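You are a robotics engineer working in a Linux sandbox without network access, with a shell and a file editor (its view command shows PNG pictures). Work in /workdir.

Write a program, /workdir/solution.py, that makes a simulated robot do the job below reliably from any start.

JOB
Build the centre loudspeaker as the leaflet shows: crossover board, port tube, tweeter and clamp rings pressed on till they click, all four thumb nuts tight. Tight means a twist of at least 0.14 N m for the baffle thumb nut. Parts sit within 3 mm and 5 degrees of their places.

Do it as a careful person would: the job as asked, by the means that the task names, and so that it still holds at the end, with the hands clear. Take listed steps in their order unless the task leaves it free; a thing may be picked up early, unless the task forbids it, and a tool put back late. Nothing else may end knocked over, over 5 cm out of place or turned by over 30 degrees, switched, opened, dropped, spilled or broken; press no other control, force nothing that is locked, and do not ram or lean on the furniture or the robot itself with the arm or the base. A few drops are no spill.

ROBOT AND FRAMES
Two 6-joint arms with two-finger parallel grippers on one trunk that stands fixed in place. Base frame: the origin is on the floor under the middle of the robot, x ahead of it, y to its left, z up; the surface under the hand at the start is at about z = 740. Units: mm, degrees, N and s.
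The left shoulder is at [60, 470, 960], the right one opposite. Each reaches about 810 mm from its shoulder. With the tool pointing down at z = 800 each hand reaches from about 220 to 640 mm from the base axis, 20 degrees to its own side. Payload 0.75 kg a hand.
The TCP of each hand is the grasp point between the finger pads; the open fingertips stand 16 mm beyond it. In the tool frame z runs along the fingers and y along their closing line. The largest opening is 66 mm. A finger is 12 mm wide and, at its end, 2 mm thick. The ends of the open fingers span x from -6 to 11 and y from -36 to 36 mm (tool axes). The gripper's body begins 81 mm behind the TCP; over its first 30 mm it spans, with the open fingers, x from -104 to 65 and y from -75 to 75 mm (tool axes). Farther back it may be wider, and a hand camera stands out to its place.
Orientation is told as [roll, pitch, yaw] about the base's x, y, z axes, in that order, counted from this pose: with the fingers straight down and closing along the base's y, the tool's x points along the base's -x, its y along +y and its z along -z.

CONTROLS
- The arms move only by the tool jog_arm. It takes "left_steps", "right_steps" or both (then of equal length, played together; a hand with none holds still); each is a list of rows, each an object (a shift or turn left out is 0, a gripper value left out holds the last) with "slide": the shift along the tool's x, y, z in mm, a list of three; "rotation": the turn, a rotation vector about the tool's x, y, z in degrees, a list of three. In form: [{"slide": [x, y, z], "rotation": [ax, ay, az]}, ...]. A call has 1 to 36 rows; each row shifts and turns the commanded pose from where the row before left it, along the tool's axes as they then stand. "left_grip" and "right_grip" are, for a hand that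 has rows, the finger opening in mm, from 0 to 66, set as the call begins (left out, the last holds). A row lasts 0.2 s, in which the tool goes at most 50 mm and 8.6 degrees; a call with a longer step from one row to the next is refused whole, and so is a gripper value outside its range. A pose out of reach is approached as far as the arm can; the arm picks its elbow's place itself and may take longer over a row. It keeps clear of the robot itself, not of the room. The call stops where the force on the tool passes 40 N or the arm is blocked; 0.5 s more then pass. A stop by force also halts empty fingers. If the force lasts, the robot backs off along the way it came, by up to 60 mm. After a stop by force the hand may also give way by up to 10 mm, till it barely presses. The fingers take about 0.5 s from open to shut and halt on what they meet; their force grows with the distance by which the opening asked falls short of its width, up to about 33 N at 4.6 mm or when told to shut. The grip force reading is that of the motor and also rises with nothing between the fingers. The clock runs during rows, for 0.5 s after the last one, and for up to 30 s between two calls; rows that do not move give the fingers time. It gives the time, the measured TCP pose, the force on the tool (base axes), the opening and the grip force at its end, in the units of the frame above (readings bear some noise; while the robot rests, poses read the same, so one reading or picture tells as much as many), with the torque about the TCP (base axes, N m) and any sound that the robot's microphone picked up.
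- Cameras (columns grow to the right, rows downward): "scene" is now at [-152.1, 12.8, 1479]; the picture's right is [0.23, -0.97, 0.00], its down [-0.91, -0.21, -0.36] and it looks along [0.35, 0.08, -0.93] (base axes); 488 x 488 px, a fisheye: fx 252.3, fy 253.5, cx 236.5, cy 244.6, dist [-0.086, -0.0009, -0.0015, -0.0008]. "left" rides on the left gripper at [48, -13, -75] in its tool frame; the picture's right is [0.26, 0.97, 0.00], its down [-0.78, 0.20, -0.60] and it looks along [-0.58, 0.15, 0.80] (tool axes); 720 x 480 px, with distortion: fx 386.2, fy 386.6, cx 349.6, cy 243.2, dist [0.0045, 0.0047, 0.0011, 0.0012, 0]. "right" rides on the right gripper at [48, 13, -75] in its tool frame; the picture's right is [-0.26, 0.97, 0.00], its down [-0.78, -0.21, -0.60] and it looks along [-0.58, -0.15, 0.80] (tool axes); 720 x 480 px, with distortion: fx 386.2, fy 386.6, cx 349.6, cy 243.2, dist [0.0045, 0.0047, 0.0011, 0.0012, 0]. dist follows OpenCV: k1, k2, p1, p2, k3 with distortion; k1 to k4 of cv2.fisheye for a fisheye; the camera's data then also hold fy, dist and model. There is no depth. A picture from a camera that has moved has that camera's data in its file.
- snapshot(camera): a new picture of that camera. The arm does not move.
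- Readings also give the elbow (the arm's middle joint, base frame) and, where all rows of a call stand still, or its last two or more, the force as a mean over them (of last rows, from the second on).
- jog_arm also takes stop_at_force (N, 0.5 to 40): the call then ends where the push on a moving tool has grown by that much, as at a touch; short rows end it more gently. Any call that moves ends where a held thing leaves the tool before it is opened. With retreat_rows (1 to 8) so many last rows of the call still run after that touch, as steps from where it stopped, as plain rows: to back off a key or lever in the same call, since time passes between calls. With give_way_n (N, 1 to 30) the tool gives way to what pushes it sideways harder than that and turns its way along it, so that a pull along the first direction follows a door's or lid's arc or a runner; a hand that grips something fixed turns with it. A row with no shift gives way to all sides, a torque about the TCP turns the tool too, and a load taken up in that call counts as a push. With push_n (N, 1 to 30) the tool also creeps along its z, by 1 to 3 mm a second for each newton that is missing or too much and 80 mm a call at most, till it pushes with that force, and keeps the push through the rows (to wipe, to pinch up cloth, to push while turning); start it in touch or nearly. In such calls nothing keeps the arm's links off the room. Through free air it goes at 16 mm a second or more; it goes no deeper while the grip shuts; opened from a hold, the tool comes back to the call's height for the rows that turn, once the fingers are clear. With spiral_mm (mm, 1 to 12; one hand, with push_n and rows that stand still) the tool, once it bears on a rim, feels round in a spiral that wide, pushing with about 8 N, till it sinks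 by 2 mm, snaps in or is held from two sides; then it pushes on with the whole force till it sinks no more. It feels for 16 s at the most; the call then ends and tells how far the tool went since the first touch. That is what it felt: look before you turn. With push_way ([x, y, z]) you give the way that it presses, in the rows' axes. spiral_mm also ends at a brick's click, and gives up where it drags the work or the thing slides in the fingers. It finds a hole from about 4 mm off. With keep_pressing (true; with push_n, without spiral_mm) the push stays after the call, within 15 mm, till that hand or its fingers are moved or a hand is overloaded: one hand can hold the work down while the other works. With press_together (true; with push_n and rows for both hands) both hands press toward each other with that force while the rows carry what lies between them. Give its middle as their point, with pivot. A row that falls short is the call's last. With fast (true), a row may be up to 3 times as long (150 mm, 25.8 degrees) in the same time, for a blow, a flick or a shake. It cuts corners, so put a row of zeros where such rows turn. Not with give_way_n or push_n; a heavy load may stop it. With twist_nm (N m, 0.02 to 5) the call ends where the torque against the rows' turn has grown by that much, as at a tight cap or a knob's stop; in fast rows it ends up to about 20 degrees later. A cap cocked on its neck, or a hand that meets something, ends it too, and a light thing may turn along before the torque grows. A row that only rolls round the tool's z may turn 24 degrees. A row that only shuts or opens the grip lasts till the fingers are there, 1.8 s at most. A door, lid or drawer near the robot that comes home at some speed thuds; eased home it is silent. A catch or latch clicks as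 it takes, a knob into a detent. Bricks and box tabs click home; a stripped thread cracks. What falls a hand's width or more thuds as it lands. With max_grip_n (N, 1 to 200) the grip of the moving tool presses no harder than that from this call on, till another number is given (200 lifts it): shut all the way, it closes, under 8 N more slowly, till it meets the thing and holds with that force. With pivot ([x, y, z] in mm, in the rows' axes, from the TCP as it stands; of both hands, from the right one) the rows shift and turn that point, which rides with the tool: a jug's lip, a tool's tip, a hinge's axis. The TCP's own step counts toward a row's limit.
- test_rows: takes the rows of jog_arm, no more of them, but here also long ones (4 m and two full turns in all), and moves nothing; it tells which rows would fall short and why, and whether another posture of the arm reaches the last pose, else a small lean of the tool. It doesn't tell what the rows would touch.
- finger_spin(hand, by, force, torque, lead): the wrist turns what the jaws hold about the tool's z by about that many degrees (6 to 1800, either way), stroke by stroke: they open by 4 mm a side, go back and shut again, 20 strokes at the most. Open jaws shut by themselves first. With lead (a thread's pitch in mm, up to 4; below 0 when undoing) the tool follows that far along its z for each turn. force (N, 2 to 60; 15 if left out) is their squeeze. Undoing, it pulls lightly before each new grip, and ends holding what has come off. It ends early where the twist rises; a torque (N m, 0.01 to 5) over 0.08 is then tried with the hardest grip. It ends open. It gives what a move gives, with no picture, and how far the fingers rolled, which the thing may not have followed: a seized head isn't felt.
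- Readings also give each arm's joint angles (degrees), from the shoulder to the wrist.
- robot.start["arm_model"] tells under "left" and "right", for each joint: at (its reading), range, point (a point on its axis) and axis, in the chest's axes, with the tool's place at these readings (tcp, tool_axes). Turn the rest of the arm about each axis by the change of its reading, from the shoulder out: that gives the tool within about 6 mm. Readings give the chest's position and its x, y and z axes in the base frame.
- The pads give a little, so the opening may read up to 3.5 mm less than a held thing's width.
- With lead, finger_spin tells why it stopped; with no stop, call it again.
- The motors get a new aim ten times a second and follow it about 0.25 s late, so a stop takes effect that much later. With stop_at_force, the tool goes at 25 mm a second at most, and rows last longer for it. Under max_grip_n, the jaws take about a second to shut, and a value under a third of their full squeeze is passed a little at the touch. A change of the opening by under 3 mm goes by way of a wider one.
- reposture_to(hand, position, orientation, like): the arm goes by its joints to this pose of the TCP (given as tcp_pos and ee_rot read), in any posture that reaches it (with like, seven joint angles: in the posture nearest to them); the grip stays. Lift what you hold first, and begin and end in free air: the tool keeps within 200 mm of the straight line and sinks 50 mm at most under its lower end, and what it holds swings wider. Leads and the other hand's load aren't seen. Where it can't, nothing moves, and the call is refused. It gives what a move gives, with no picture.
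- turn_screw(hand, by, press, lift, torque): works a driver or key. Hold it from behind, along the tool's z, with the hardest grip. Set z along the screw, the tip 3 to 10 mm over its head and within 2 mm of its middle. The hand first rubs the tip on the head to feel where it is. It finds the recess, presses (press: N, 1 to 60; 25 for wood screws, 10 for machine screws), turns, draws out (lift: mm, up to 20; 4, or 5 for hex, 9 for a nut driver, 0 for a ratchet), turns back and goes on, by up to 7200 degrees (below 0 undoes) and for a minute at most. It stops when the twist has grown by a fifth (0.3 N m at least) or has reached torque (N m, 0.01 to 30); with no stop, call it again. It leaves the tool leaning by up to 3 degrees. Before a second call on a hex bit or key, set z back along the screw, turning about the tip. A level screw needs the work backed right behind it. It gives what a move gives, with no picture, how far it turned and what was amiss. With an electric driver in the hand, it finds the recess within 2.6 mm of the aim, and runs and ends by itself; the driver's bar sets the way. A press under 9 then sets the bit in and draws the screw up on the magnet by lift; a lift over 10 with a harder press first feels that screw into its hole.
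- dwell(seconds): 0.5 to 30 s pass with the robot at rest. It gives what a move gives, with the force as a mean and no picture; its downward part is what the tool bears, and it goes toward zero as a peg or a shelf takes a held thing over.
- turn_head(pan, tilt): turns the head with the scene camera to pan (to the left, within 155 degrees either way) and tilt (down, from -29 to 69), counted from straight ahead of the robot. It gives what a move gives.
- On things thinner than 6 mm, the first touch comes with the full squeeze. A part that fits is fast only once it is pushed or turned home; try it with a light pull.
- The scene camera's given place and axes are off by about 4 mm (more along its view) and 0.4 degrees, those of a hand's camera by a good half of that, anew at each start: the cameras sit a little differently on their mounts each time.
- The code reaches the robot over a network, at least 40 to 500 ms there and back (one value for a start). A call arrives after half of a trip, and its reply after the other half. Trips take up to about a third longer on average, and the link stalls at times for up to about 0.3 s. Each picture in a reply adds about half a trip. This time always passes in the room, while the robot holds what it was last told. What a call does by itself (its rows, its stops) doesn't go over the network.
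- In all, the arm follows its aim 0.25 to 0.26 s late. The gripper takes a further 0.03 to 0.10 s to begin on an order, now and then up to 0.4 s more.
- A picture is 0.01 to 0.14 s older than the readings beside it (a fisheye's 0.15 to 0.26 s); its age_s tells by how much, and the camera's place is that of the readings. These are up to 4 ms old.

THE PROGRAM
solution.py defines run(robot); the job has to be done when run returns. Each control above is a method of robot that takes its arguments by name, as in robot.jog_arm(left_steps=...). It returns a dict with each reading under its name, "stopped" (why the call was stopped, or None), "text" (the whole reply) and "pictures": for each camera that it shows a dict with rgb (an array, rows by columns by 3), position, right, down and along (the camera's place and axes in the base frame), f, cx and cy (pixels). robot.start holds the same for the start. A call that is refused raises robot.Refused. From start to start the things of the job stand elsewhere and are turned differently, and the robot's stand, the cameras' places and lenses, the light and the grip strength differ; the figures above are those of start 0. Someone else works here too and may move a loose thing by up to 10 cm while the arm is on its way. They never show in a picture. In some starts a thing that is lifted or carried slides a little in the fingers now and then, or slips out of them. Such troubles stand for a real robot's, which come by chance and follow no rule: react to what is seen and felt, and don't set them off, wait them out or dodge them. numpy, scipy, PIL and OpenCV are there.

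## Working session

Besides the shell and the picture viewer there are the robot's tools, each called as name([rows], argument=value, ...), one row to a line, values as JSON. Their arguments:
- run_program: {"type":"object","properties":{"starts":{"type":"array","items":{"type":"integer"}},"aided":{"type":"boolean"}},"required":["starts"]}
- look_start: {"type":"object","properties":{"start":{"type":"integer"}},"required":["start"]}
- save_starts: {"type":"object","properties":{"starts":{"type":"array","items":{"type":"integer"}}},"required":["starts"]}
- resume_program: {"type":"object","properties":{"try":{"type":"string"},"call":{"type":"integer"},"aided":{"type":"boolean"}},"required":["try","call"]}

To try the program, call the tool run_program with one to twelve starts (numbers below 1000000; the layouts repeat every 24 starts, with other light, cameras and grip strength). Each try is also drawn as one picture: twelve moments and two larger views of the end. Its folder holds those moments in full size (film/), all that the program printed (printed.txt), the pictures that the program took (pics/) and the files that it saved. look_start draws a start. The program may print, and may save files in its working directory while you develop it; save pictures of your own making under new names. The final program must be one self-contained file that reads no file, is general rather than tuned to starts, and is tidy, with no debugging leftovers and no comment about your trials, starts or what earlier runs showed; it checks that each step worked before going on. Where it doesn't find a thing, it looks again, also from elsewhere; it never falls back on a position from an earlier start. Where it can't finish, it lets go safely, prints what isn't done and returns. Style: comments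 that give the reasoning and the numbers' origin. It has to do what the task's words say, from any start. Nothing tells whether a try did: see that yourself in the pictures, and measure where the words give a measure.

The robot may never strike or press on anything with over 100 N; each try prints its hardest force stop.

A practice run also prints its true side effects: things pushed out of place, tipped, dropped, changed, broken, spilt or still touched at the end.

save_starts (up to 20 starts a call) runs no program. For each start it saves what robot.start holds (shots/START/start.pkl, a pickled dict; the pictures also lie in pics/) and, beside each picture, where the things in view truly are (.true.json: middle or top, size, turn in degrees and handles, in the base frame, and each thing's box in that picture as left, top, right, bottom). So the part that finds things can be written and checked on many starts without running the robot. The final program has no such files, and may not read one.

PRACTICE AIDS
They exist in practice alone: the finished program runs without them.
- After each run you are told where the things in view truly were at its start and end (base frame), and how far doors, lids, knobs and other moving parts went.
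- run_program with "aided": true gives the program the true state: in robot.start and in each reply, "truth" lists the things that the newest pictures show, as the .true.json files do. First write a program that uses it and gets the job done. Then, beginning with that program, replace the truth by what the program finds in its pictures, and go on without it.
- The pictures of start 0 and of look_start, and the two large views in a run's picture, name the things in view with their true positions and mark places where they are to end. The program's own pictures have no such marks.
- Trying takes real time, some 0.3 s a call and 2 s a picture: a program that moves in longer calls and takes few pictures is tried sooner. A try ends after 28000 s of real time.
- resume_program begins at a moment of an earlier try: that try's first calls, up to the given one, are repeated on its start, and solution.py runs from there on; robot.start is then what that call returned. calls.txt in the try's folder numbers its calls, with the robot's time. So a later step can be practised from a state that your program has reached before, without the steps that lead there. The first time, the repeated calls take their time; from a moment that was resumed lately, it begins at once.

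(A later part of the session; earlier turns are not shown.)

View /workdir/tmp/m.png

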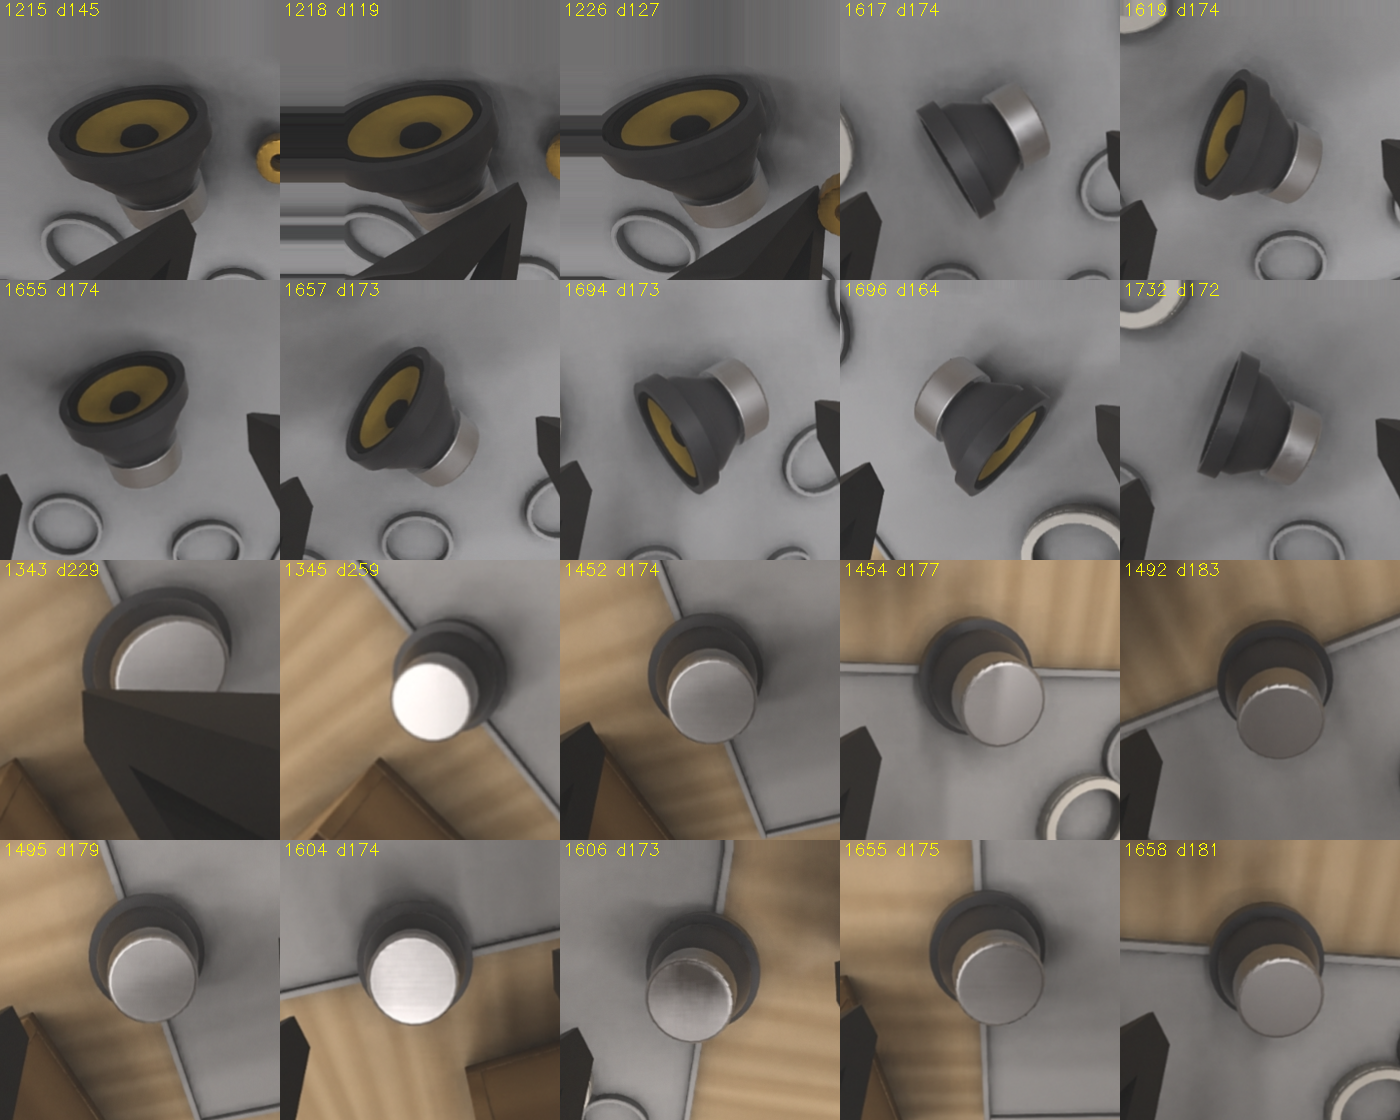

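```bash
cd /workdir && sed -n '/^def pad_shape/,$p' src/f_parts.py | head -260; cat src/h_world.py
```

```text
def pad_shape():
    shape = Shape(3.0)
    shape.box((-19.8, 19.8), (-43.9, 43.9), (0.5, 21.6), ANY, 8)
    shape.rectangle((-19.8, 19.8), (-43.9, 43.9), 21.6)
    return shape


def round_shape(drums, circles=()):
    """A turned part: drums (heights, radii, colour), circles (z, radius, colour)."""
    shape = Shape(min(2.0, np.max(drums[-1][1]) / 8))
    for drum in drums:
        shape.drum(*drum)
    for z, radius, colour in circles:
        shape.circle((0, 0, z), radius, colour)
    return shape


def hollow_shape(drums, circles, depth):
    """A turned part whose top lets one see that far into it."""
    shape = round_shape(drums, circles)
    centre, (low, high), radii = shape.cones.pop()
    shape.cone(centre, (low, high - depth), radii)
    return shape


class Kind:
    """A sort of part: how it looks, how it is taken and where it belongs.

    paint    bounds on brightness, green over red and blue over red, each as a
             multiple of the bench's wood, that hold at the points of face
    grip     where the fingertips close on it, and width its thickness there
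    seats    its places in the cabinet's frame
    entry    how far above its seat it first meets the rim that guides it
    crown    the radius at which its top is pressed, if it is a part that clicks
    period   the turn about z after which it looks the same; 0 if it is round
    tips     the turns about y by which it can lie tipped over
    """

    def __init__(self, name, shape, grip, width, seats, entry, crown=None, period=0,
                 body=None, paint=((0, 9),) * 3, face=None, flat_sided=False, tips=()):
        self.name, self.shape, self.body = name, shape, body or shape
        self.grip, self.width = np.array(grip, float), width
        self.seats, self.entry, self.crown = [shift(*seat) for seat in seats], entry, crown
        self.period, self.flat_sided, self.tips = period, flat_sided, tips
        self.top = self.body.bounds[1][2]
        self.size = np.ptp(self.body.bounds, axis=0).max()
        self.paint = np.array(paint, float).T
        self.face = np.array([grip] if face is None else face, float)


def round_kind(name, drums, circles, depth=0.0, **rest):
    return Kind(name, hollow_shape(drums, circles, depth), body=round_shape(drums),
                width=2 * drums[-1][1], **rest)


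def around(radius, z, step=60):
    return [apply(rz(angle), (radius, 0, z)) for angle in range(0, 360, step)]


CABINET = cabinet_shape()
CLOSED_CABINET = baffle_shape(FRONT)
BOARD = Kind("crossover board", board_shape(), grip=(-4, -4, 12.5), width=27.5,
             seats=[(30, 0, 14.4)], entry=4.5, crown=9, period=360,
             paint=((0.3, 1.1), (1.27, 9), (0, 9)),
             face=[(-26, -8, 1), (-26, 18, 1), (15, 19, 1), (15, -20, 1), (-12, -23, 1)])
BRACE = Kind("window brace", brace_shape(), grip=(0, 0, 52), width=8,
             seats=[(-75, 0, FLOOR)], entry=65, period=180, flat_sided=True, tips=(10, -10),
             paint=((0.3, 1.2), (0, 1), (0, 0.97)), face=grid([0], span(-38, 38, 16), [60]))
PAD = Kind("felt pad", pad_shape(), grip=(0, 0, 11), width=40,
           seats=[(-35, 0, FLOOR), (95, 0, FLOOR)], entry=65, period=180, flat_sided=True,
           paint=((0.5, 1.15), (1.07, 1.26), (1.3, 9)),
           face=grid((-11, 11), (-32, 0, 32), [22]))
# The baffle is taken by the web between two openings, near its middle.
BAFFLE = Kind("baffle", baffle_shape(9.0), grip=(-12.25, 0, -3), width=22.5,
              seats=[(0, 0, RIM)], entry=STUD_TOP - RIM, period=360, flat_sided=True)
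NUT = round_kind(
    "thumb nut", [((0, 4.7), 7.0, ANY), ((4.7, 13.5), 10.0, ANY)],
    [(0, 3.8, DULL), (14, 3.8, DULL), (14, 9.5, ANY)], grip=(0, 0, 3.5),
    seats=[(*stud, FRONT) for stud in STUDS[[0, 3, 1, 2]]], entry=STUD_TOP - FRONT,
    tips=(53, 90, 180))
TWEETER = round_kind(
    "tweeter", [((1, 14), 15.3, DARK), ((14, 24.7), 19.3, ANY)],
    [(24.9, 14.0, ANY), (21, 9.4, DARK)], 5, grip=(0, 0, 13),
    seats=[(TWEETER_HOLE[0], 0, FRONT - 16)], entry=16, crown=16.5,
    paint=((0, 0.65), (0, 1.3), (1.15, 9)), face=around(4, 22), tips=(72, 180))
TUBE = round_kind(
    "port tube", [((1.5, 46), 12.5, DARK), ((46, 54), 17.0, DARK)],
    [(54, 11.0, DARK)], grip=(0, 0, 42),
    seats=[(PORT_HOLE[0], 0, FRONT - 45)], entry=45, crown=14,
    paint=((0, 0.65), (0, 1.3), (1.15, 9)), face=around(10, 50), tips=(85, 180))
WOOFER = round_kind(
    "woofer", [((0, 16), 15.9, ANY), ((16, 34), (15.5, 23), DARK), ((34, 42), 27.0, ANY)],
    [(42, 23.45, DARK), (39.7, 19.5, YELLOW), (34.7, 6.9, np.negative(YELLOW))], 7.5,
    grip=(0, 0, 32), seats=[(x, 0, FRONT - 34) for x, _ in WOOFER_HOLES], entry=34,
    paint=((0.5, 9), (0.88, 9), (0, 0.8)), face=around(13, 37), tips=(72, 180))
RING = round_kind(
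    "clamp ring", [((0, 12), 29.7, ANY)], [(12, 23.75, DARK)], grip=(0, 0, 3),
    seats=[(x, 0, FRONT) for x, _ in WOOFER_HOLES], entry=8, crown=26.7,
    paint=((0.9, 9), (0, 9), (1.15, 9)), face=around(26.5, 12), tips=(90, 180))
RING.body.bore = 23.75
KINDS = BOARD, BRACE, PAD, BAFFLE, NUT, TWEETER, TUBE, WOOFER, RING  # the leaflet's order


# ----------------------------------------------------------------------------
# What is known to be on the bench, and finding the parts in pictures.
# ----------------------------------------------------------------------------

CELL = 56.0  # the bench is searched in squares of this size


class Trouble(Exception):
    """Something went wrong that another try may put right."""


class Stuck(Exception):
    """The job cannot go on."""


class Askew(Trouble):
    """A part is in the fingers, but not as it should be."""


class Lost(Trouble):
    """A part is not where it was believed to be."""

    def __init__(self, part, how):
        super().__init__(f"the {part.name} {how}")
        self.part = part


class Thing:
    def __init__(self, name, shape, pose):
        self.name = name
        self.shape = shape
        self.pose = pose
        self.seat = None  # its pose in the cabinet's frame, once it is fitted

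    @property
    def middle(self):
        return apply(self.pose, np.mean(self.shape.bounds, 0))

    def distance(self, points, within=40.0):
        """The least distance of the points from the thing, up to a limit."""
        local = apply(inv(self.pose), points)
        low, high = self.shape.bounds
        local = local[((local > low - within) & (local < high + within)).all(1)]
        return min(self.shape.distance(local).min(), within) if len(local) else within

    def outside(self, points):
        """How far points lie outside the box round the thing, seen from above."""
        frame = levelled(self.pose)
        corners = apply(inv(frame) @ self.pose, grid(*zip(*self.shape.bounds)))
        local = apply(inv(frame), points)
        return np.maximum(corners.min(0) - local, local - corners.max(0))[..., :2].max(-1)


class Part(Thing):
    def __init__(self, kind, pose):
        super().__init__(kind.name, kind.body, pose)
        self.kind = kind
        self.origin = pose  # where it was last taken from
        self.missed = False  # whether the fingers have once failed to get it
        self.turns = 0.0  # of a nut: how far it has been spun down its stud
        self.twists = []  # and what was felt in tightening it

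    def distance(self, points, within=40.0):
        """As for any thing, less a berth round a tall part that could topple."""
        berth = max(self.kind.top - 30, 0) / 4 * (self.seat is None)
        return super().distance(points, within + berth) - berth

    @property
    def upright(self):
        return tilt_of(self.pose) < 25


class World:
    def __init__(self):
        self.things = []
        self.trays = []
        self.cabinet = None
        self.tried = []  # the tool poses used in the present step
        self.edge = None  # a pose on the bench's front edge, x pointing inward

    def parts(self, kind=None):
        return [thing for thing in self.things
                if isinstance(thing, Part) and kind in (None, thing.kind)]

    def loose(self, kind=None):
        return [part for part in self.parts(kind) if part.seat is None]

    def fitted(self, kind=None):
        return [part for part in self.parts(kind) if part.seat is not None]

    def clearance(self, points, but=(), within=40.0):
        """The least distance of the points from the table and the things."""
        return min([points[:, 2].min() - TABLE, within]
                   + [thing.distance(points, within) for thing in self.things
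                      if thing not in but])

    def from_kerbs(self, points):
        """How far points are from the trays' rims, nests and bars."""
        return np.min([tray.shape.distance(apply(inv(tray.pose), points.reshape(-1, 3)), 1)
                       for tray in self.trays], axis=0).reshape(points.shape[:-1])

    @contextlib.contextmanager
    def supposing(self, more=(), less=()):
        """Plan for a while as if some things were there and others were not."""
        self.things = [thing for thing in self.things if thing not in less] + list(more)
        try:
            yield
        finally:
            self.things = [thing for thing in self.things if thing not in more] + list(less)

    def cover(self, *but):
        """The things that may hide another one, as View takes them."""
        return [(thing.shape, thing.pose) for thing in self.things
                if thing not in but and thing not in self.trays]

    def ground(self, places):
        """The points on which parts would rest at some places."""
        points = np.c_[np.asarray(places)[:, :2], np.full(len(places), TABLE)]
        for tray in self.trays:
            points[tray.outside(points) < 0, 2] += TRAY_FLOOR
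        points[self.cabinet.outside(points) < -4, 2] += FRONT if self.fitted(BAFFLE) else FLOOR
        return points

    def inboard(self, points):
        """How far points lie from the bench's front edge."""
        return apply(inv(self.edge), points)[..., 0]

    def cells(self, centre=(520, -20), radius=640):
        """The squares round a place, by default all that a hand can reach."""
        steps = np.arange(-(radius // CELL), radius // CELL + 1) * CELL
        cells = self.ground(centre[:2] + grid(steps, steps))
        return cells[(norm(cells[:, :2] - centre[:2]) <= radius)
                     & (self.inboard(cells) > -CELL / 2) & (distances(cells).min(0) < 810)]

    def guesses(self, kind, views, cells, tips, by_colour):
        """Likely poses of a kind of part in some cells, the likeliest first."""
        stances = [rz(yaw) @ lying(kind, tip) for tip in tips
                   for yaw in range(0, kind.period or (360 if tip % 180 else 1),
                                    30 if tip else 10)]
        spots = grid(*[span(-CELL / 2, CELL / 2, 3)] * 2)
        cover, found = self.cover(), []
        corners = (cells[:, None] + grid(*[(-CELL * 0.8, 0, CELL * 0.8)] * 2, [kind.top]))
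        details = np.array([view.detail(corners.reshape(-1, 3), cover).reshape(-1, 9)
                            for view in views])
        for cell, detail in zip(cells, (details.mean(2) * (details > 0).mean(2) ** 2).T):
            places = self.ground(cell[:2] + spots)
            steps = np.c_[places - cell, np.zeros((len(spots), 3))]
            looks = 2 * (self.inboard(places) < 0)
            for view in (views[n] for n in np.argsort(-detail)[:6] if detail[n]):
                # Each place is judged in the two best pictures that show it.
                open_to_view = (looks < 2) & view.shows(places + EZ * kind.top * 0.7, cover)
                looks += open_to_view
                for stance in stances * bool(open_to_view.any()):
                    pose, some = shift(*cell) @ stance, steps[open_to_view]
                    if by_colour:
                        some = some[view.painted(
                            apply(pose, kind.face) + some[:, None, :3],
                            kind.paint).mean(1) > 0.55]
                    if len(some):
                        scores = view.rank(kind.shape, pose, some, blur=1.3, most=90,
                                           full=0.025)
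                        found.append((scores.max(), moved(pose, some[scores.argmax()])))
        poses = []
        for _, pose in sorted(found, key=lambda guess: -guess[0]):
            if all(norm(pose[:3, 3] - other[:3, 3]) > 12
                   or abs(tilt_of(pose) - tilt_of(other)) > 10 for other in poses):
                core = apply(pose, kind.face * (0.7, 0.7, 0.5))
                if all(part.distance(core) > 0 for part in self.parts()):
                    poses.append(pose)
            if len(poses) == 8 * (len(kind.seats) + len(tips)):
                break
        return poses

    def sightings(self, kind, views, cells, tips=(0,), by_colour=True):
        """Fits of what may be parts of a kind, the best first."""
        return sorted((fit_in_all(views, kind.shape, pose, leeway(kind, pose, 2.5),
                                  self.cover())
                       for pose in self.guesses(kind, views, cells, tips, by_colour)),
                      key=lambda fit: -fit.share)

    def brass_spots(self, views, cells):
        """The middles of patches of brass, about a nut's size, in some cells."""
        spots = []
        for view in views:
            mask = np.uint8(brassy(tints(view.rgb) / view.wood) & view.free)
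            *_, boxes, centres = cv2.connectedComponentsWithStats(
                cv2.morphologyEx(mask, cv2.MORPH_OPEN, np.ones((3, 3))))
            for box, centre in zip(boxes[1:], centres[1:]):
                spot = view.on_level(centre, TABLE + FRONT + 7)
                for _ in range(2):
                    spot = view.on_level(centre, self.ground(spot)[0, 2] + 7)
                size = box[2:4] / view.focal * apply(inv(view.camera), spot[0])[2]
                if (size.min() > 12 and size.max() < 45 and norm(cells - spot).min() < 2 * CELL
                        and all(norm(spot[0] - other) > 8 for other in spots)):
                    spots.append(spot[0])
        return spots

    def nuts_at(self, views, spot):
        """For each way a nut can lie, how well it covers the brass at a spot, and its pose.

        A nut has too few edges to tell it from a shadow or a plug by them.
        """
        foot, cover = shift(*self.ground([spot])[0]), self.cover(*self.parts(NUT))
        details = [view.detail(spot + around(9, 0), cover).min() for view in views]
        patches = [BrassPatch(views[n], spot) for n in np.argsort(details)[-3:]
                   if details[n] > 0.6 * max(details)]
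        if not any(patch.brass.any() for patch in patches):
            return [(0.0, foot)]

        def in_all(stance):
            overlaps, poses = zip(*(patch.cover_with(foot @ stance) for patch in patches))
            return np.mean(overlaps), np.average(poses, axis=0, weights=np.add(overlaps, 1e-6))

        return [max((in_all(rz(yaw) @ lying(NUT, tip))
                     for yaw in range(0, 360 if tip % 180 else 1, 10)),
                    key=lambda found: found[0]) for tip in (0, *NUT.tips)]


def brassy(tints):
    """Brass has less blue than wood and more green than orange; glare pales it."""
    green, blue = tints[..., 1], tints[..., 2]
    return (blue < 0.82 + 1.8 * np.maximum(green - 1, 0)) & (green > 0.77) & (green < 1.35)


class BrassPatch:
    """The brass that a picture shows at a spot, on a sheet that faces the camera."""

    def __init__(self, view, spot):
        self.eye, self.ray = view.camera[:3, 3], view.camera[:3, 3] - spot
        across = span(-24, 24, 0.8)
        self.points = spot + grid(across, across) @ rot(swing(EZ, self.ray))[:3, :2].T
        sheet = np.uint8(brassy(view.tints_at(self.points))).reshape(len(across), -1)
        middle = [outline for outline in cv2.findContours(
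            sheet, cv2.RETR_EXTERNAL, cv2.CHAIN_APPROX_NONE)[0]
            if cv2.pointPolygonTest(outline, [len(across) / 2] * 2, True) > -4]
        self.brass = cv2.drawContours(0 * sheet, middle, -1, 1, cv2.FILLED).ravel() > 0

    def cover_with(self, pose):
        """Slide a nut onto the brass; returns their overlap and the nut's pose."""
        for _ in range(2):
            covered = NUT.body.hides(apply(inv(pose), 2 * self.points - self.eye),
                                     apply(inv(pose), self.eye), 0)
            if not (covered.any() and self.brass.any()):
                return 0.0, pose
            step = self.points[self.brass].mean(0) - self.points[covered].mean(0)
            pose = shift(*step - self.ray * step[2] / self.ray[2]) @ pose
        return (covered & self.brass).sum() / (covered | self.brass).sum(), pose


def lying(kind, tip):
    """The pose of a part that is tipped by an angle and rests on the origin."""
    middle = apply(ry(tip), EZ * kind.top / 2)
    lowest = apply(ry(tip), kind.body.samples[:, :3])[:, 2].min() if tip else 0
    return shift(-middle[0], 0, -lowest) @ ry(tip)


def leeway(kind, pose, aside, height=0.7, tilt=0.2):
    """How far a part may be from a pose; a round one's own turn is no matter."""
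    turns = kind.period or 20 < tilt_of(pose) < 160
    return aside, aside, height, tilt, tilt, 2 * aside if turns else 0.01


def placed(places, points):
    """Points of a thing for many of its places (x, y, yaw) at once."""
    points = np.asarray(points, float)
    flat = (places[:, :1] + 1j * places[:, 1:2] + np.exp(1j * np.radians(places[:, 2:]))
            * (points[:, 0] + 1j * points[:, 1]))
    return np.stack([flat.real, flat.imag, np.full(flat.shape, TABLE)], -1)


def place_of(pose):
    return np.array([*pose[:2, 3], heading(pose[:, 0])])


def pose_of(place):
    return flat_pose(*place[:2], TABLE, place[2])
```

```bash
cd /workdir && wc -l src/* && cat src/f_parts.py
```

```text
   151 src/a_geometry.py
   179 src/b_shapes.py
    75 src/c_kinematics.py
   300 src/d_view.py
    63 src/e_gripper.py
   238 src/f_parts.py
    86 src/g_calibration.py
   278 src/h_world.py
   310 src/i_arm.py
    93 src/j_grasps.py
   289 src/k_bench.py
   334 src/l_handling.py
   249 src/m_cabinet.py
   399 src/n_job.py
    37 src/o_steps.py
    13 src/z_run.py
  3094 total
# ----------------------------------------------------------------------------
# The things of the job, each with its origin in the middle of its underside.
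# The sizes are measured from calibrated hand-camera pictures of the parts.
# ----------------------------------------------------------------------------

TABLE = 740.0
RIM = 74.9  # the height of the cabinet's walls
FLOOR = 9.5  # and that of its floor
STUDS = grid((-134.2, 134.2), (-44.1, 44.1))
STUD_TOP = 96.0
FRONT = RIM + 9.0  # the height of the baffle's face
# The baffle's openings along its middle: x and radius.
PORT_HOLE, TWEETER_HOLE = (-104.1, 13.15), (14.0, 16.15)
WOOFER_HOLES = (-46.0, 23.6), (74.0, 23.6)
TRAY_FLOOR, TRAY_RIM = 6.0, 10.0
# The driver tray's nests (x, y, radius), and the panel tray's bars (xs, ys).
NESTS = (85, 78, 22), (85, -10, 22), (85, -88, 16.5), (-5, -88, 19.5)
BARS = ((-130, -124), (20, 130)), ((124, 130), (20, 130)), ((24, 42), (-100, -30))
BAR_TOP = 18.0


def cabinet_shape():
    """The open cabinet; its x points away from the terminals."""
    shape = Shape(4.0)
    shape.rectangle((-145, 145), (-54.9, 54.9), RIM, step=8)
    shape.rectangle((-136.4, 136.4), (-46.25, 46.25), RIM, step=6)
    shape.box((-145, 145), (-55, 55), (0, FLOOR))
    shape.box((-157, -145), (-18, 18), (24, 36))  # terminals
    for sign in (-1, 1):
        shape.box((-145, 145), (sign * 46.25, sign * 54.9), (0, RIM))
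        shape.box((sign * 136.4, sign * 145), (-54.9, 54.9), (0, RIM))
        for x in (-83.1, -67.0):  # rails
            shape.box((x - 3.1, x + 3.1), (sign * 42, sign * 46.25), (10, 71), DARK)
        for x in (5, 55):  # posts
            shape.circle((x, sign * 20, 14.4), 4.5, PALE)
    for x in (-58.5, -11.5, 71.5, 118.5):  # ribs
        shape.box((x - 2.2, x + 2.2), (-46.25, 46.25), (10, 13.9), DARK)
    for stud in STUDS:
        shape.cone(stud, (RIM + 6, STUD_TOP - 1.5), 2.9, ANY)
        shape.circle((*stud, STUD_TOP), 2.1, facing=1)
        signs = np.r_[np.sign(stud), 1]
        inner, outer = signs * (125.3, 35.25, RIM), signs * (136.4, 46.25, 0)
        shape.box(*zip(inner, outer))  # corner block
        shape.line(inner, (outer[0], inner[1], RIM), -signs * EY)
        shape.line(inner, (inner[0], outer[1], RIM), -signs * EX)
    return shape


def rim_shape():
    """The cabinet as the head sees it: a bright rim round shaded walls."""
    shape = Shape(8.0)
    shape.rectangle((-136, 136), (-46, 46), RIM, DARK)
    shape.rectangle((-145, 145), (-55, 55), RIM, LIGHT)
    shape.rectangle((-145, 145), (-55, 55), 0, DARK)
    shape.box((-145, 145), (-55, 55), (0, RIM - 1))
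    return shape


def tray_shape(x, y, nests=(), bars=()):
    """A tray of these half sizes; its first box is its floor."""
    shape = Shape(8.0)
    for *centre, radius in nests:
        shape.cone(centre, (TRAY_FLOOR, 13), radius)
    shape.box((-x, x), (-y, y), (0, TRAY_RIM), GREY)
    shape.boxes[0][1, 2] = TRAY_FLOOR  # the outline is the rim's, but the tray is hollow
    for bar in bars:
        shape.box(*bar, (TRAY_FLOOR, BAR_TOP))
    for sign in (-1, 1):
        shape.box((sign * (x - 3), sign * x), (-y, y), (0, TRAY_RIM))
        shape.box((-x, x), (sign * (y - 3), sign * y), (0, TRAY_RIM))
    return shape


def edge_shape():
    """The bench's front edge, against the darker floor."""
    shape = Shape(10.0)
    shape.line((0, -300, 0), (0, 300, 0), -EX, LIGHT)
    return shape


def leaflet_shape():
    """The leaflet on its stand, leaning back along x from its bottom edge."""
    shape = Shape(10.0)
    corners = [(0, -210, 3), (0, 210, 3), (120, 210, 262), (120, -210, 262)]
    for n, outward in enumerate((-EZ, EY, EZ, -EY)):
        shape.line(corners[n], corners[(n + 1) % 4], outward, PALE)
    for part in np.arange(10) / 10:
        shape.box((120 * part + 13, 190), (-209, 209), (0, 262 * part + 26))
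    return shape


def baffle_shape(top):
    """A plate with the baffle's holes: the baffle, or the cabinet under it."""
    shape = Shape(2.0)
    shape.box((-145, 145), (-55, 55), (0, top), DARK, 6)
    for x, radius in (PORT_HOLE, TWEETER_HOLE, *WOOFER_HOLES):
        shape.circle((x, 0, top), radius)
    for stud in STUDS:
        if top == FRONT:
            shape.cone(stud, (FRONT + 1, STUD_TOP - 1.5), 2.9, ANY)
            shape.circle((*stud, STUD_TOP), 2.1, facing=1)
        else:
            shape.circle((*stud, top), 3.5)
    return shape


def board_shape():
    shape = Shape(2.0)
    shape.box((-31.1, 31.1), (-26.1, 26.1), (0, 1.4), GREEN, 3)
    for hole in ((25, 20), (25, -20), (-25, -20)):
        shape.circle((*hole, 1.4), 2.4, np.negative(GREEN))
    shape.cone((-4, -4), (1.4, 22), 13.5)  # coil
    shape.circle((-4, -4, 22), 14.05, PALE)
    shape.box((19.2, 27), (-11, 11), (1.4, 8.7))  # resistor
    shape.rectangle((19.2, 27), (-11, 11), 8.7, PALE)
    shape.box((-16, 8), (15, 24), (1.4, 10.5))  # capacitor
    return shape


def brace_shape():
    """A frame round a window, with its corners cut off."""
    shape = Shape(2.5)
    shape.rectangle((-4, 4), (-42, 42), 64)
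    for sign in (-1, 1):
        post, bar = sign * 26.4, 32 + sign * 16.5
        shape.box((-4, 4), (post, sign * 45.5), (3.5, 60.5))
        shape.box((-4, 4), (-42, 42), (bar, 32 + sign * 32))
        for x in (-4, 4):
            shape.line((x, sign * 45.5, 8), (x, sign * 45.5, 60.5),
                       (np.sign(x), sign, 0), corner=True)
            shape.line((x, post, 15.5), (x, post, 48.5), -sign * EY)
            shape.line((x, -post, bar), (x, post, bar), -sign * EZ)
    return shape


def pad_shape():
    shape = Shape(3.0)
    shape.box((-19.8, 19.8), (-43.9, 43.9), (0.5, 21.6), ANY, 8)
    shape.rectangle((-19.8, 19.8), (-43.9, 43.9), 21.6)
    return shape


def round_shape(drums, circles=()):
    """A turned part: drums (heights, radii, colour), circles (z, radius, colour)."""
    shape = Shape(min(2.0, np.max(drums[-1][1]) / 8))
    for drum in drums:
        shape.drum(*drum)
    for z, radius, colour in circles:
        shape.circle((0, 0, z), radius, colour)
    return shape


def hollow_shape(drums, circles, depth):
    """A turned part whose top lets one see that far into it."""
    shape = round_shape(drums, circles)
    centre, (low, high), radii = shape.cones.pop()
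    shape.cone(centre, (low, high - depth), radii)
    return shape


class Kind:
    """A sort of part: how it looks, how it is taken and where it belongs.

    paint    bounds on brightness, green over red and blue over red, each as a
             multiple of the bench's wood, that hold at the points of face
    grip     where the fingertips close on it, and width its thickness there
    seats    its places in the cabinet's frame
    entry    how far above its seat it first meets the rim that guides it
    crown    the radius at which its top is pressed, if it is a part that clicks
    period   the turn about z after which it looks the same; 0 if it is round
    tips     the turns about y by which it can lie tipped over
    """

    def __init__(self, name, shape, grip, width, seats, entry, crown=None, period=0,
                 body=None, paint=((0, 9),) * 3, face=None, flat_sided=False, tips=()):
        self.name, self.shape, self.body = name, shape, body or shape
        self.grip, self.width = np.array(grip, float), width
        self.seats, self.entry, self.crown = [shift(*seat) for seat in seats], entry, crown
        self.period, self.flat_sided, self.tips = period, flat_sided, tips
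        self.top = self.body.bounds[1][2]
        self.size = np.ptp(self.body.bounds, axis=0).max()
        self.paint = np.array(paint, float).T
        self.face = np.array([grip] if face is None else face, float)


def round_kind(name, drums, circles, depth=0.0, **rest):
    return Kind(name, hollow_shape(drums, circles, depth), body=round_shape(drums),
                width=2 * drums[-1][1], **rest)


def around(radius, z, step=60):
    return [apply(rz(angle), (radius, 0, z)) for angle in range(0, 360, step)]


CABINET = cabinet_shape()
CLOSED_CABINET = baffle_shape(FRONT)
BOARD = Kind("crossover board", board_shape(), grip=(-4, -4, 12.5), width=27.5,
             seats=[(30, 0, 14.4)], entry=4.5, crown=9, period=360,
             paint=((0.3, 1.1), (1.27, 9), (0, 9)),
             face=[(-26, -8, 1), (-26, 18, 1), (15, 19, 1), (15, -20, 1), (-12, -23, 1)])
BRACE = Kind("window brace", brace_shape(), grip=(0, 0, 52), width=8,
             seats=[(-75, 0, FLOOR)], entry=65, period=180, flat_sided=True, tips=(10, -10),
             paint=((0.3, 1.2), (0, 1), (0, 0.97)), face=grid([0], span(-38, 38, 16), [60]))
PAD = Kind("felt pad", pad_shape(), grip=(0, 0, 11), width=40,
           seats=[(-35, 0, FLOOR), (95, 0, FLOOR)], entry=65, period=180, flat_sided=True,
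           paint=((0.5, 1.15), (1.07, 1.26), (1.3, 9)),
           face=grid((-11, 11), (-32, 0, 32), [22]))
# The baffle is taken by the web between two openings, near its middle.
BAFFLE = Kind("baffle", baffle_shape(9.0), grip=(-12.25, 0, -3), width=22.5,
              seats=[(0, 0, RIM)], entry=STUD_TOP - RIM, period=360, flat_sided=True)
NUT = round_kind(
    "thumb nut", [((0, 4.7), 7.0, ANY), ((4.7, 13.5), 10.0, ANY)],
    [(0, 3.8, DULL), (14, 3.8, DULL), (14, 9.5, ANY)], grip=(0, 0, 3.5),
    seats=[(*stud, FRONT) for stud in STUDS[[0, 3, 1, 2]]], entry=STUD_TOP - FRONT,
    tips=(53, 90, 180))
TWEETER = round_kind(
    "tweeter", [((1, 14), 15.3, DARK), ((14, 24.7), 19.3, ANY)],
    [(24.9, 14.0, ANY), (21, 9.4, DARK)], 5, grip=(0, 0, 13),
    seats=[(TWEETER_HOLE[0], 0, FRONT - 16)], entry=16, crown=16.5,
    paint=((0, 0.65), (0, 1.3), (1.15, 9)), face=around(4, 22), tips=(72, 180))
TUBE = round_kind(
    "port tube", [((1.5, 46), 12.5, DARK), ((46, 54), 17.0, DARK)],
    [(54, 11.0, DARK)], grip=(0, 0, 42),
    seats=[(PORT_HOLE[0], 0, FRONT - 45)], entry=45, crown=14,
    paint=((0, 0.65), (0, 1.3), (1.15, 9)), face=around(10, 50), tips=(85, 180))
WOOFER = round_kind(
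    "woofer", [((0, 16), 15.9, ANY), ((16, 34), (15.5, 23), DARK), ((34, 42), 27.0, ANY)],
    [(42, 23.45, DARK), (39.7, 19.5, YELLOW), (34.7, 6.9, np.negative(YELLOW))], 7.5,
    grip=(0, 0, 32), seats=[(x, 0, FRONT - 34) for x, _ in WOOFER_HOLES], entry=34,
    paint=((0.5, 9), (0.88, 9), (0, 0.8)), face=around(13, 37), tips=(72, 180))
RING = round_kind(
    "clamp ring", [((0, 12), 29.7, ANY)], [(12, 23.75, DARK)], grip=(0, 0, 3),
    seats=[(x, 0, FRONT) for x, _ in WOOFER_HOLES], entry=8, crown=26.7,
    paint=((0.9, 9), (0, 9), (1.15, 9)), face=around(26.5, 12), tips=(90, 180))
RING.body.bore = 23.75
KINDS = BOARD, BRACE, PAD, BAFFLE, NUT, TWEETER, TUBE, WOOFER, RING  # the leaflet's order
```

```bash
cd /workdir && cat src/h_world.py
```

```text
# ----------------------------------------------------------------------------
# What is known to be on the bench, and finding the parts in pictures.
# ----------------------------------------------------------------------------

CELL = 56.0  # the bench is searched in squares of this size


class Trouble(Exception):
    """Something went wrong that another try may put right."""


class Stuck(Exception):
    """The job cannot go on."""


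class Askew(Trouble):
    """A part is in the fingers, but not as it should be."""


class Lost(Trouble):
    """A part is not where it was believed to be."""

    def __init__(self, part, how):
        super().__init__(f"the {part.name} {how}")
        self.part = part


class Thing:
    def __init__(self, name, shape, pose):
        self.name = name
        self.shape = shape
        self.pose = pose
        self.seat = None  # its pose in the cabinet's frame, once it is fitted

    @property
    def middle(self):
        return apply(self.pose, np.mean(self.shape.bounds, 0))

    def distance(self, points, within=40.0):
        """The least distance of the points from the thing, up to a limit."""
        local = apply(inv(self.pose), points)
        low, high = self.shape.bounds
        local = local[((local > low - within) & (local < high + within)).all(1)]
        return min(self.shape.distance(local).min(), within) if len(local) else within

    def outside(self, points):
        """How far points lie outside the box round the thing, seen from above."""
        frame = levelled(self.pose)
        corners = apply(inv(frame) @ self.pose, grid(*zip(*self.shape.bounds)))
        local = apply(inv(frame), points)
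        return np.maximum(corners.min(0) - local, local - corners.max(0))[..., :2].max(-1)


class Part(Thing):
    def __init__(self, kind, pose):
        super().__init__(kind.name, kind.body, pose)
        self.kind = kind
        self.origin = pose  # where it was last taken from
        self.missed = False  # whether the fingers have once failed to get it
        self.turns = 0.0  # of a nut: how far it has been spun down its stud
        self.twists = []  # and what was felt in tightening it

    def distance(self, points, within=40.0):
        """As for any thing, less a berth round a tall part that could topple."""
        berth = max(self.kind.top - 30, 0) / 4 * (self.seat is None)
        return super().distance(points, within + berth) - berth

    @property
    def upright(self):
        return tilt_of(self.pose) < 25


class World:
    def __init__(self):
        self.things = []
        self.trays = []
        self.cabinet = None
        self.tried = []  # the tool poses used in the present step
        self.edge = None  # a pose on the bench's front edge, x pointing inward

    def parts(self, kind=None):
        return [thing for thing in self.things
                if isinstance(thing, Part) and kind in (None, thing.kind)]

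    def loose(self, kind=None):
        return [part for part in self.parts(kind) if part.seat is None]

    def fitted(self, kind=None):
        return [part for part in self.parts(kind) if part.seat is not None]

    def clearance(self, points, but=(), within=40.0):
        """The least distance of the points from the table and the things."""
        return min([points[:, 2].min() - TABLE, within]
                   + [thing.distance(points, within) for thing in self.things
                      if thing not in but])

    def from_kerbs(self, points):
        """How far points are from the trays' rims, nests and bars."""
        return np.min([tray.shape.distance(apply(inv(tray.pose), points.reshape(-1, 3)), 1)
                       for tray in self.trays], axis=0).reshape(points.shape[:-1])

    @contextlib.contextmanager
    def supposing(self, more=(), less=()):
        """Plan for a while as if some things were there and others were not."""
        self.things = [thing for thing in self.things if thing not in less] + list(more)
        try:
            yield
        finally:
            self.things = [thing for thing in self.things if thing not in more] + list(less)

    def cover(self, *but):
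        """The things that may hide another one, as View takes them."""
        return [(thing.shape, thing.pose) for thing in self.things
                if thing not in but and thing not in self.trays]

    def ground(self, places):
        """The points on which parts would rest at some places."""
        points = np.c_[np.asarray(places)[:, :2], np.full(len(places), TABLE)]
        for tray in self.trays:
            points[tray.outside(points) < 0, 2] += TRAY_FLOOR
        points[self.cabinet.outside(points) < -4, 2] += FRONT if self.fitted(BAFFLE) else FLOOR
        return points

    def inboard(self, points):
        """How far points lie from the bench's front edge."""
        return apply(inv(self.edge), points)[..., 0]

    def cells(self, centre=(520, -20), radius=640):
        """The squares round a place, by default all that a hand can reach."""
        steps = np.arange(-(radius // CELL), radius // CELL + 1) * CELL
        cells = self.ground(centre[:2] + grid(steps, steps))
        return cells[(norm(cells[:, :2] - centre[:2]) <= radius)
                     & (self.inboard(cells) > -CELL / 2) & (distances(cells).min(0) < 810)]

    def guesses(self, kind, views, cells, tips, by_colour):
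        """Likely poses of a kind of part in some cells, the likeliest first."""
        stances = [rz(yaw) @ lying(kind, tip) for tip in tips
                   for yaw in range(0, kind.period or (360 if tip % 180 else 1),
                                    30 if tip else 10)]
        spots = grid(*[span(-CELL / 2, CELL / 2, 3)] * 2)
        cover, found = self.cover(), []
        corners = (cells[:, None] + grid(*[(-CELL * 0.8, 0, CELL * 0.8)] * 2, [kind.top]))
        details = np.array([view.detail(corners.reshape(-1, 3), cover).reshape(-1, 9)
                            for view in views])
        for cell, detail in zip(cells, (details.mean(2) * (details > 0).mean(2) ** 2).T):
            places = self.ground(cell[:2] + spots)
            steps = np.c_[places - cell, np.zeros((len(spots), 3))]
            looks = 2 * (self.inboard(places) < 0)
            for view in (views[n] for n in np.argsort(-detail)[:6] if detail[n]):
                # Each place is judged in the two best pictures that show it.
                open_to_view = (looks < 2) & view.shows(places + EZ * kind.top * 0.7, cover)
                looks += open_to_view
                for stance in stances * bool(open_to_view.any()):
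                    pose, some = shift(*cell) @ stance, steps[open_to_view]
                    if by_colour:
                        some = some[view.painted(
                            apply(pose, kind.face) + some[:, None, :3],
                            kind.paint).mean(1) > 0.55]
                    if len(some):
                        scores = view.rank(kind.shape, pose, some, blur=1.3, most=90,
                                           full=0.025)
                        found.append((scores.max(), moved(pose, some[scores.argmax()])))
        poses = []
        for _, pose in sorted(found, key=lambda guess: -guess[0]):
            if all(norm(pose[:3, 3] - other[:3, 3]) > 12
                   or abs(tilt_of(pose) - tilt_of(other)) > 10 for other in poses):
                core = apply(pose, kind.face * (0.7, 0.7, 0.5))
                if all(part.distance(core) > 0 for part in self.parts()):
                    poses.append(pose)
            if len(poses) == 8 * (len(kind.seats) + len(tips)):
                break
        return poses

    def sightings(self, kind, views, cells, tips=(0,), by_colour=True):
        """Fits of what may be parts of a kind, the best first."""
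        return sorted((fit_in_all(views, kind.shape, pose, leeway(kind, pose, 2.5),
                                  self.cover())
                       for pose in self.guesses(kind, views, cells, tips, by_colour)),
                      key=lambda fit: -fit.share)

    def brass_spots(self, views, cells):
        """The middles of patches of brass, about a nut's size, in some cells."""
        spots = []
        for view in views:
            mask = np.uint8(brassy(tints(view.rgb) / view.wood) & view.free)
            *_, boxes, centres = cv2.connectedComponentsWithStats(
                cv2.morphologyEx(mask, cv2.MORPH_OPEN, np.ones((3, 3))))
            for box, centre in zip(boxes[1:], centres[1:]):
                spot = view.on_level(centre, TABLE + FRONT + 7)
                for _ in range(2):
                    spot = view.on_level(centre, self.ground(spot)[0, 2] + 7)
                size = box[2:4] / view.focal * apply(inv(view.camera), spot[0])[2]
                if (size.min() > 12 and size.max() < 45 and norm(cells - spot).min() < 2 * CELL
                        and all(norm(spot[0] - other) > 8 for other in spots)):
                    spots.append(spot[0])
        return spots

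    def nuts_at(self, views, spot):
        """For each way a nut can lie, how well it covers the brass at a spot, and its pose.

        A nut has too few edges to tell it from a shadow or a plug by them.
        """
        foot, cover = shift(*self.ground([spot])[0]), self.cover(*self.parts(NUT))
        details = [view.detail(spot + around(9, 0), cover).min() for view in views]
        patches = [BrassPatch(views[n], spot) for n in np.argsort(details)[-3:]
                   if details[n] > 0.6 * max(details)]
        if not any(patch.brass.any() for patch in patches):
            return [(0.0, foot)]

        def in_all(stance):
            overlaps, poses = zip(*(patch.cover_with(foot @ stance) for patch in patches))
            return np.mean(overlaps), np.average(poses, axis=0, weights=np.add(overlaps, 1e-6))

        return [max((in_all(rz(yaw) @ lying(NUT, tip))
                     for yaw in range(0, 360 if tip % 180 else 1, 10)),
                    key=lambda found: found[0]) for tip in (0, *NUT.tips)]


def brassy(tints):
    """Brass has less blue than wood and more green than orange; glare pales it."""
    green, blue = tints[..., 1], tints[..., 2]
    return (blue < 0.82 + 1.8 * np.maximum(green - 1, 0)) & (green > 0.77) & (green < 1.35)


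class BrassPatch:
    """The brass that a picture shows at a spot, on a sheet that faces the camera."""

    def __init__(self, view, spot):
        self.eye, self.ray = view.camera[:3, 3], view.camera[:3, 3] - spot
        across = span(-24, 24, 0.8)
        self.points = spot + grid(across, across) @ rot(swing(EZ, self.ray))[:3, :2].T
        sheet = np.uint8(brassy(view.tints_at(self.points))).reshape(len(across), -1)
        middle = [outline for outline in cv2.findContours(
            sheet, cv2.RETR_EXTERNAL, cv2.CHAIN_APPROX_NONE)[0]
            if cv2.pointPolygonTest(outline, [len(across) / 2] * 2, True) > -4]
        self.brass = cv2.drawContours(0 * sheet, middle, -1, 1, cv2.FILLED).ravel() > 0

    def cover_with(self, pose):
        """Slide a nut onto the brass; returns their overlap and the nut's pose."""
        for _ in range(2):
            covered = NUT.body.hides(apply(inv(pose), 2 * self.points - self.eye),
                                     apply(inv(pose), self.eye), 0)
            if not (covered.any() and self.brass.any()):
                return 0.0, pose
            step = self.points[self.brass].mean(0) - self.points[covered].mean(0)
            pose = shift(*step - self.ray * step[2] / self.ray[2]) @ pose
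        return (covered & self.brass).sum() / (covered | self.brass).sum(), pose


def lying(kind, tip):
    """The pose of a part that is tipped by an angle and rests on the origin."""
    middle = apply(ry(tip), EZ * kind.top / 2)
    lowest = apply(ry(tip), kind.body.samples[:, :3])[:, 2].min() if tip else 0
    return shift(-middle[0], 0, -lowest) @ ry(tip)


def leeway(kind, pose, aside, height=0.7, tilt=0.2):
    """How far a part may be from a pose; a round one's own turn is no matter."""
    turns = kind.period or 20 < tilt_of(pose) < 160
    return aside, aside, height, tilt, tilt, 2 * aside if turns else 0.01


def placed(places, points):
    """Points of a thing for many of its places (x, y, yaw) at once."""
    points = np.asarray(points, float)
    flat = (places[:, :1] + 1j * places[:, 1:2] + np.exp(1j * np.radians(places[:, 2:]))
            * (points[:, 0] + 1j * points[:, 1]))
    return np.stack([flat.real, flat.imag, np.full(flat.shape, TABLE)], -1)


def place_of(pose):
    return np.array([*pose[:2, 3], heading(pose[:, 0])])


def pose_of(place):
    return flat_pose(*place[:2], TABLE, place[2])
```

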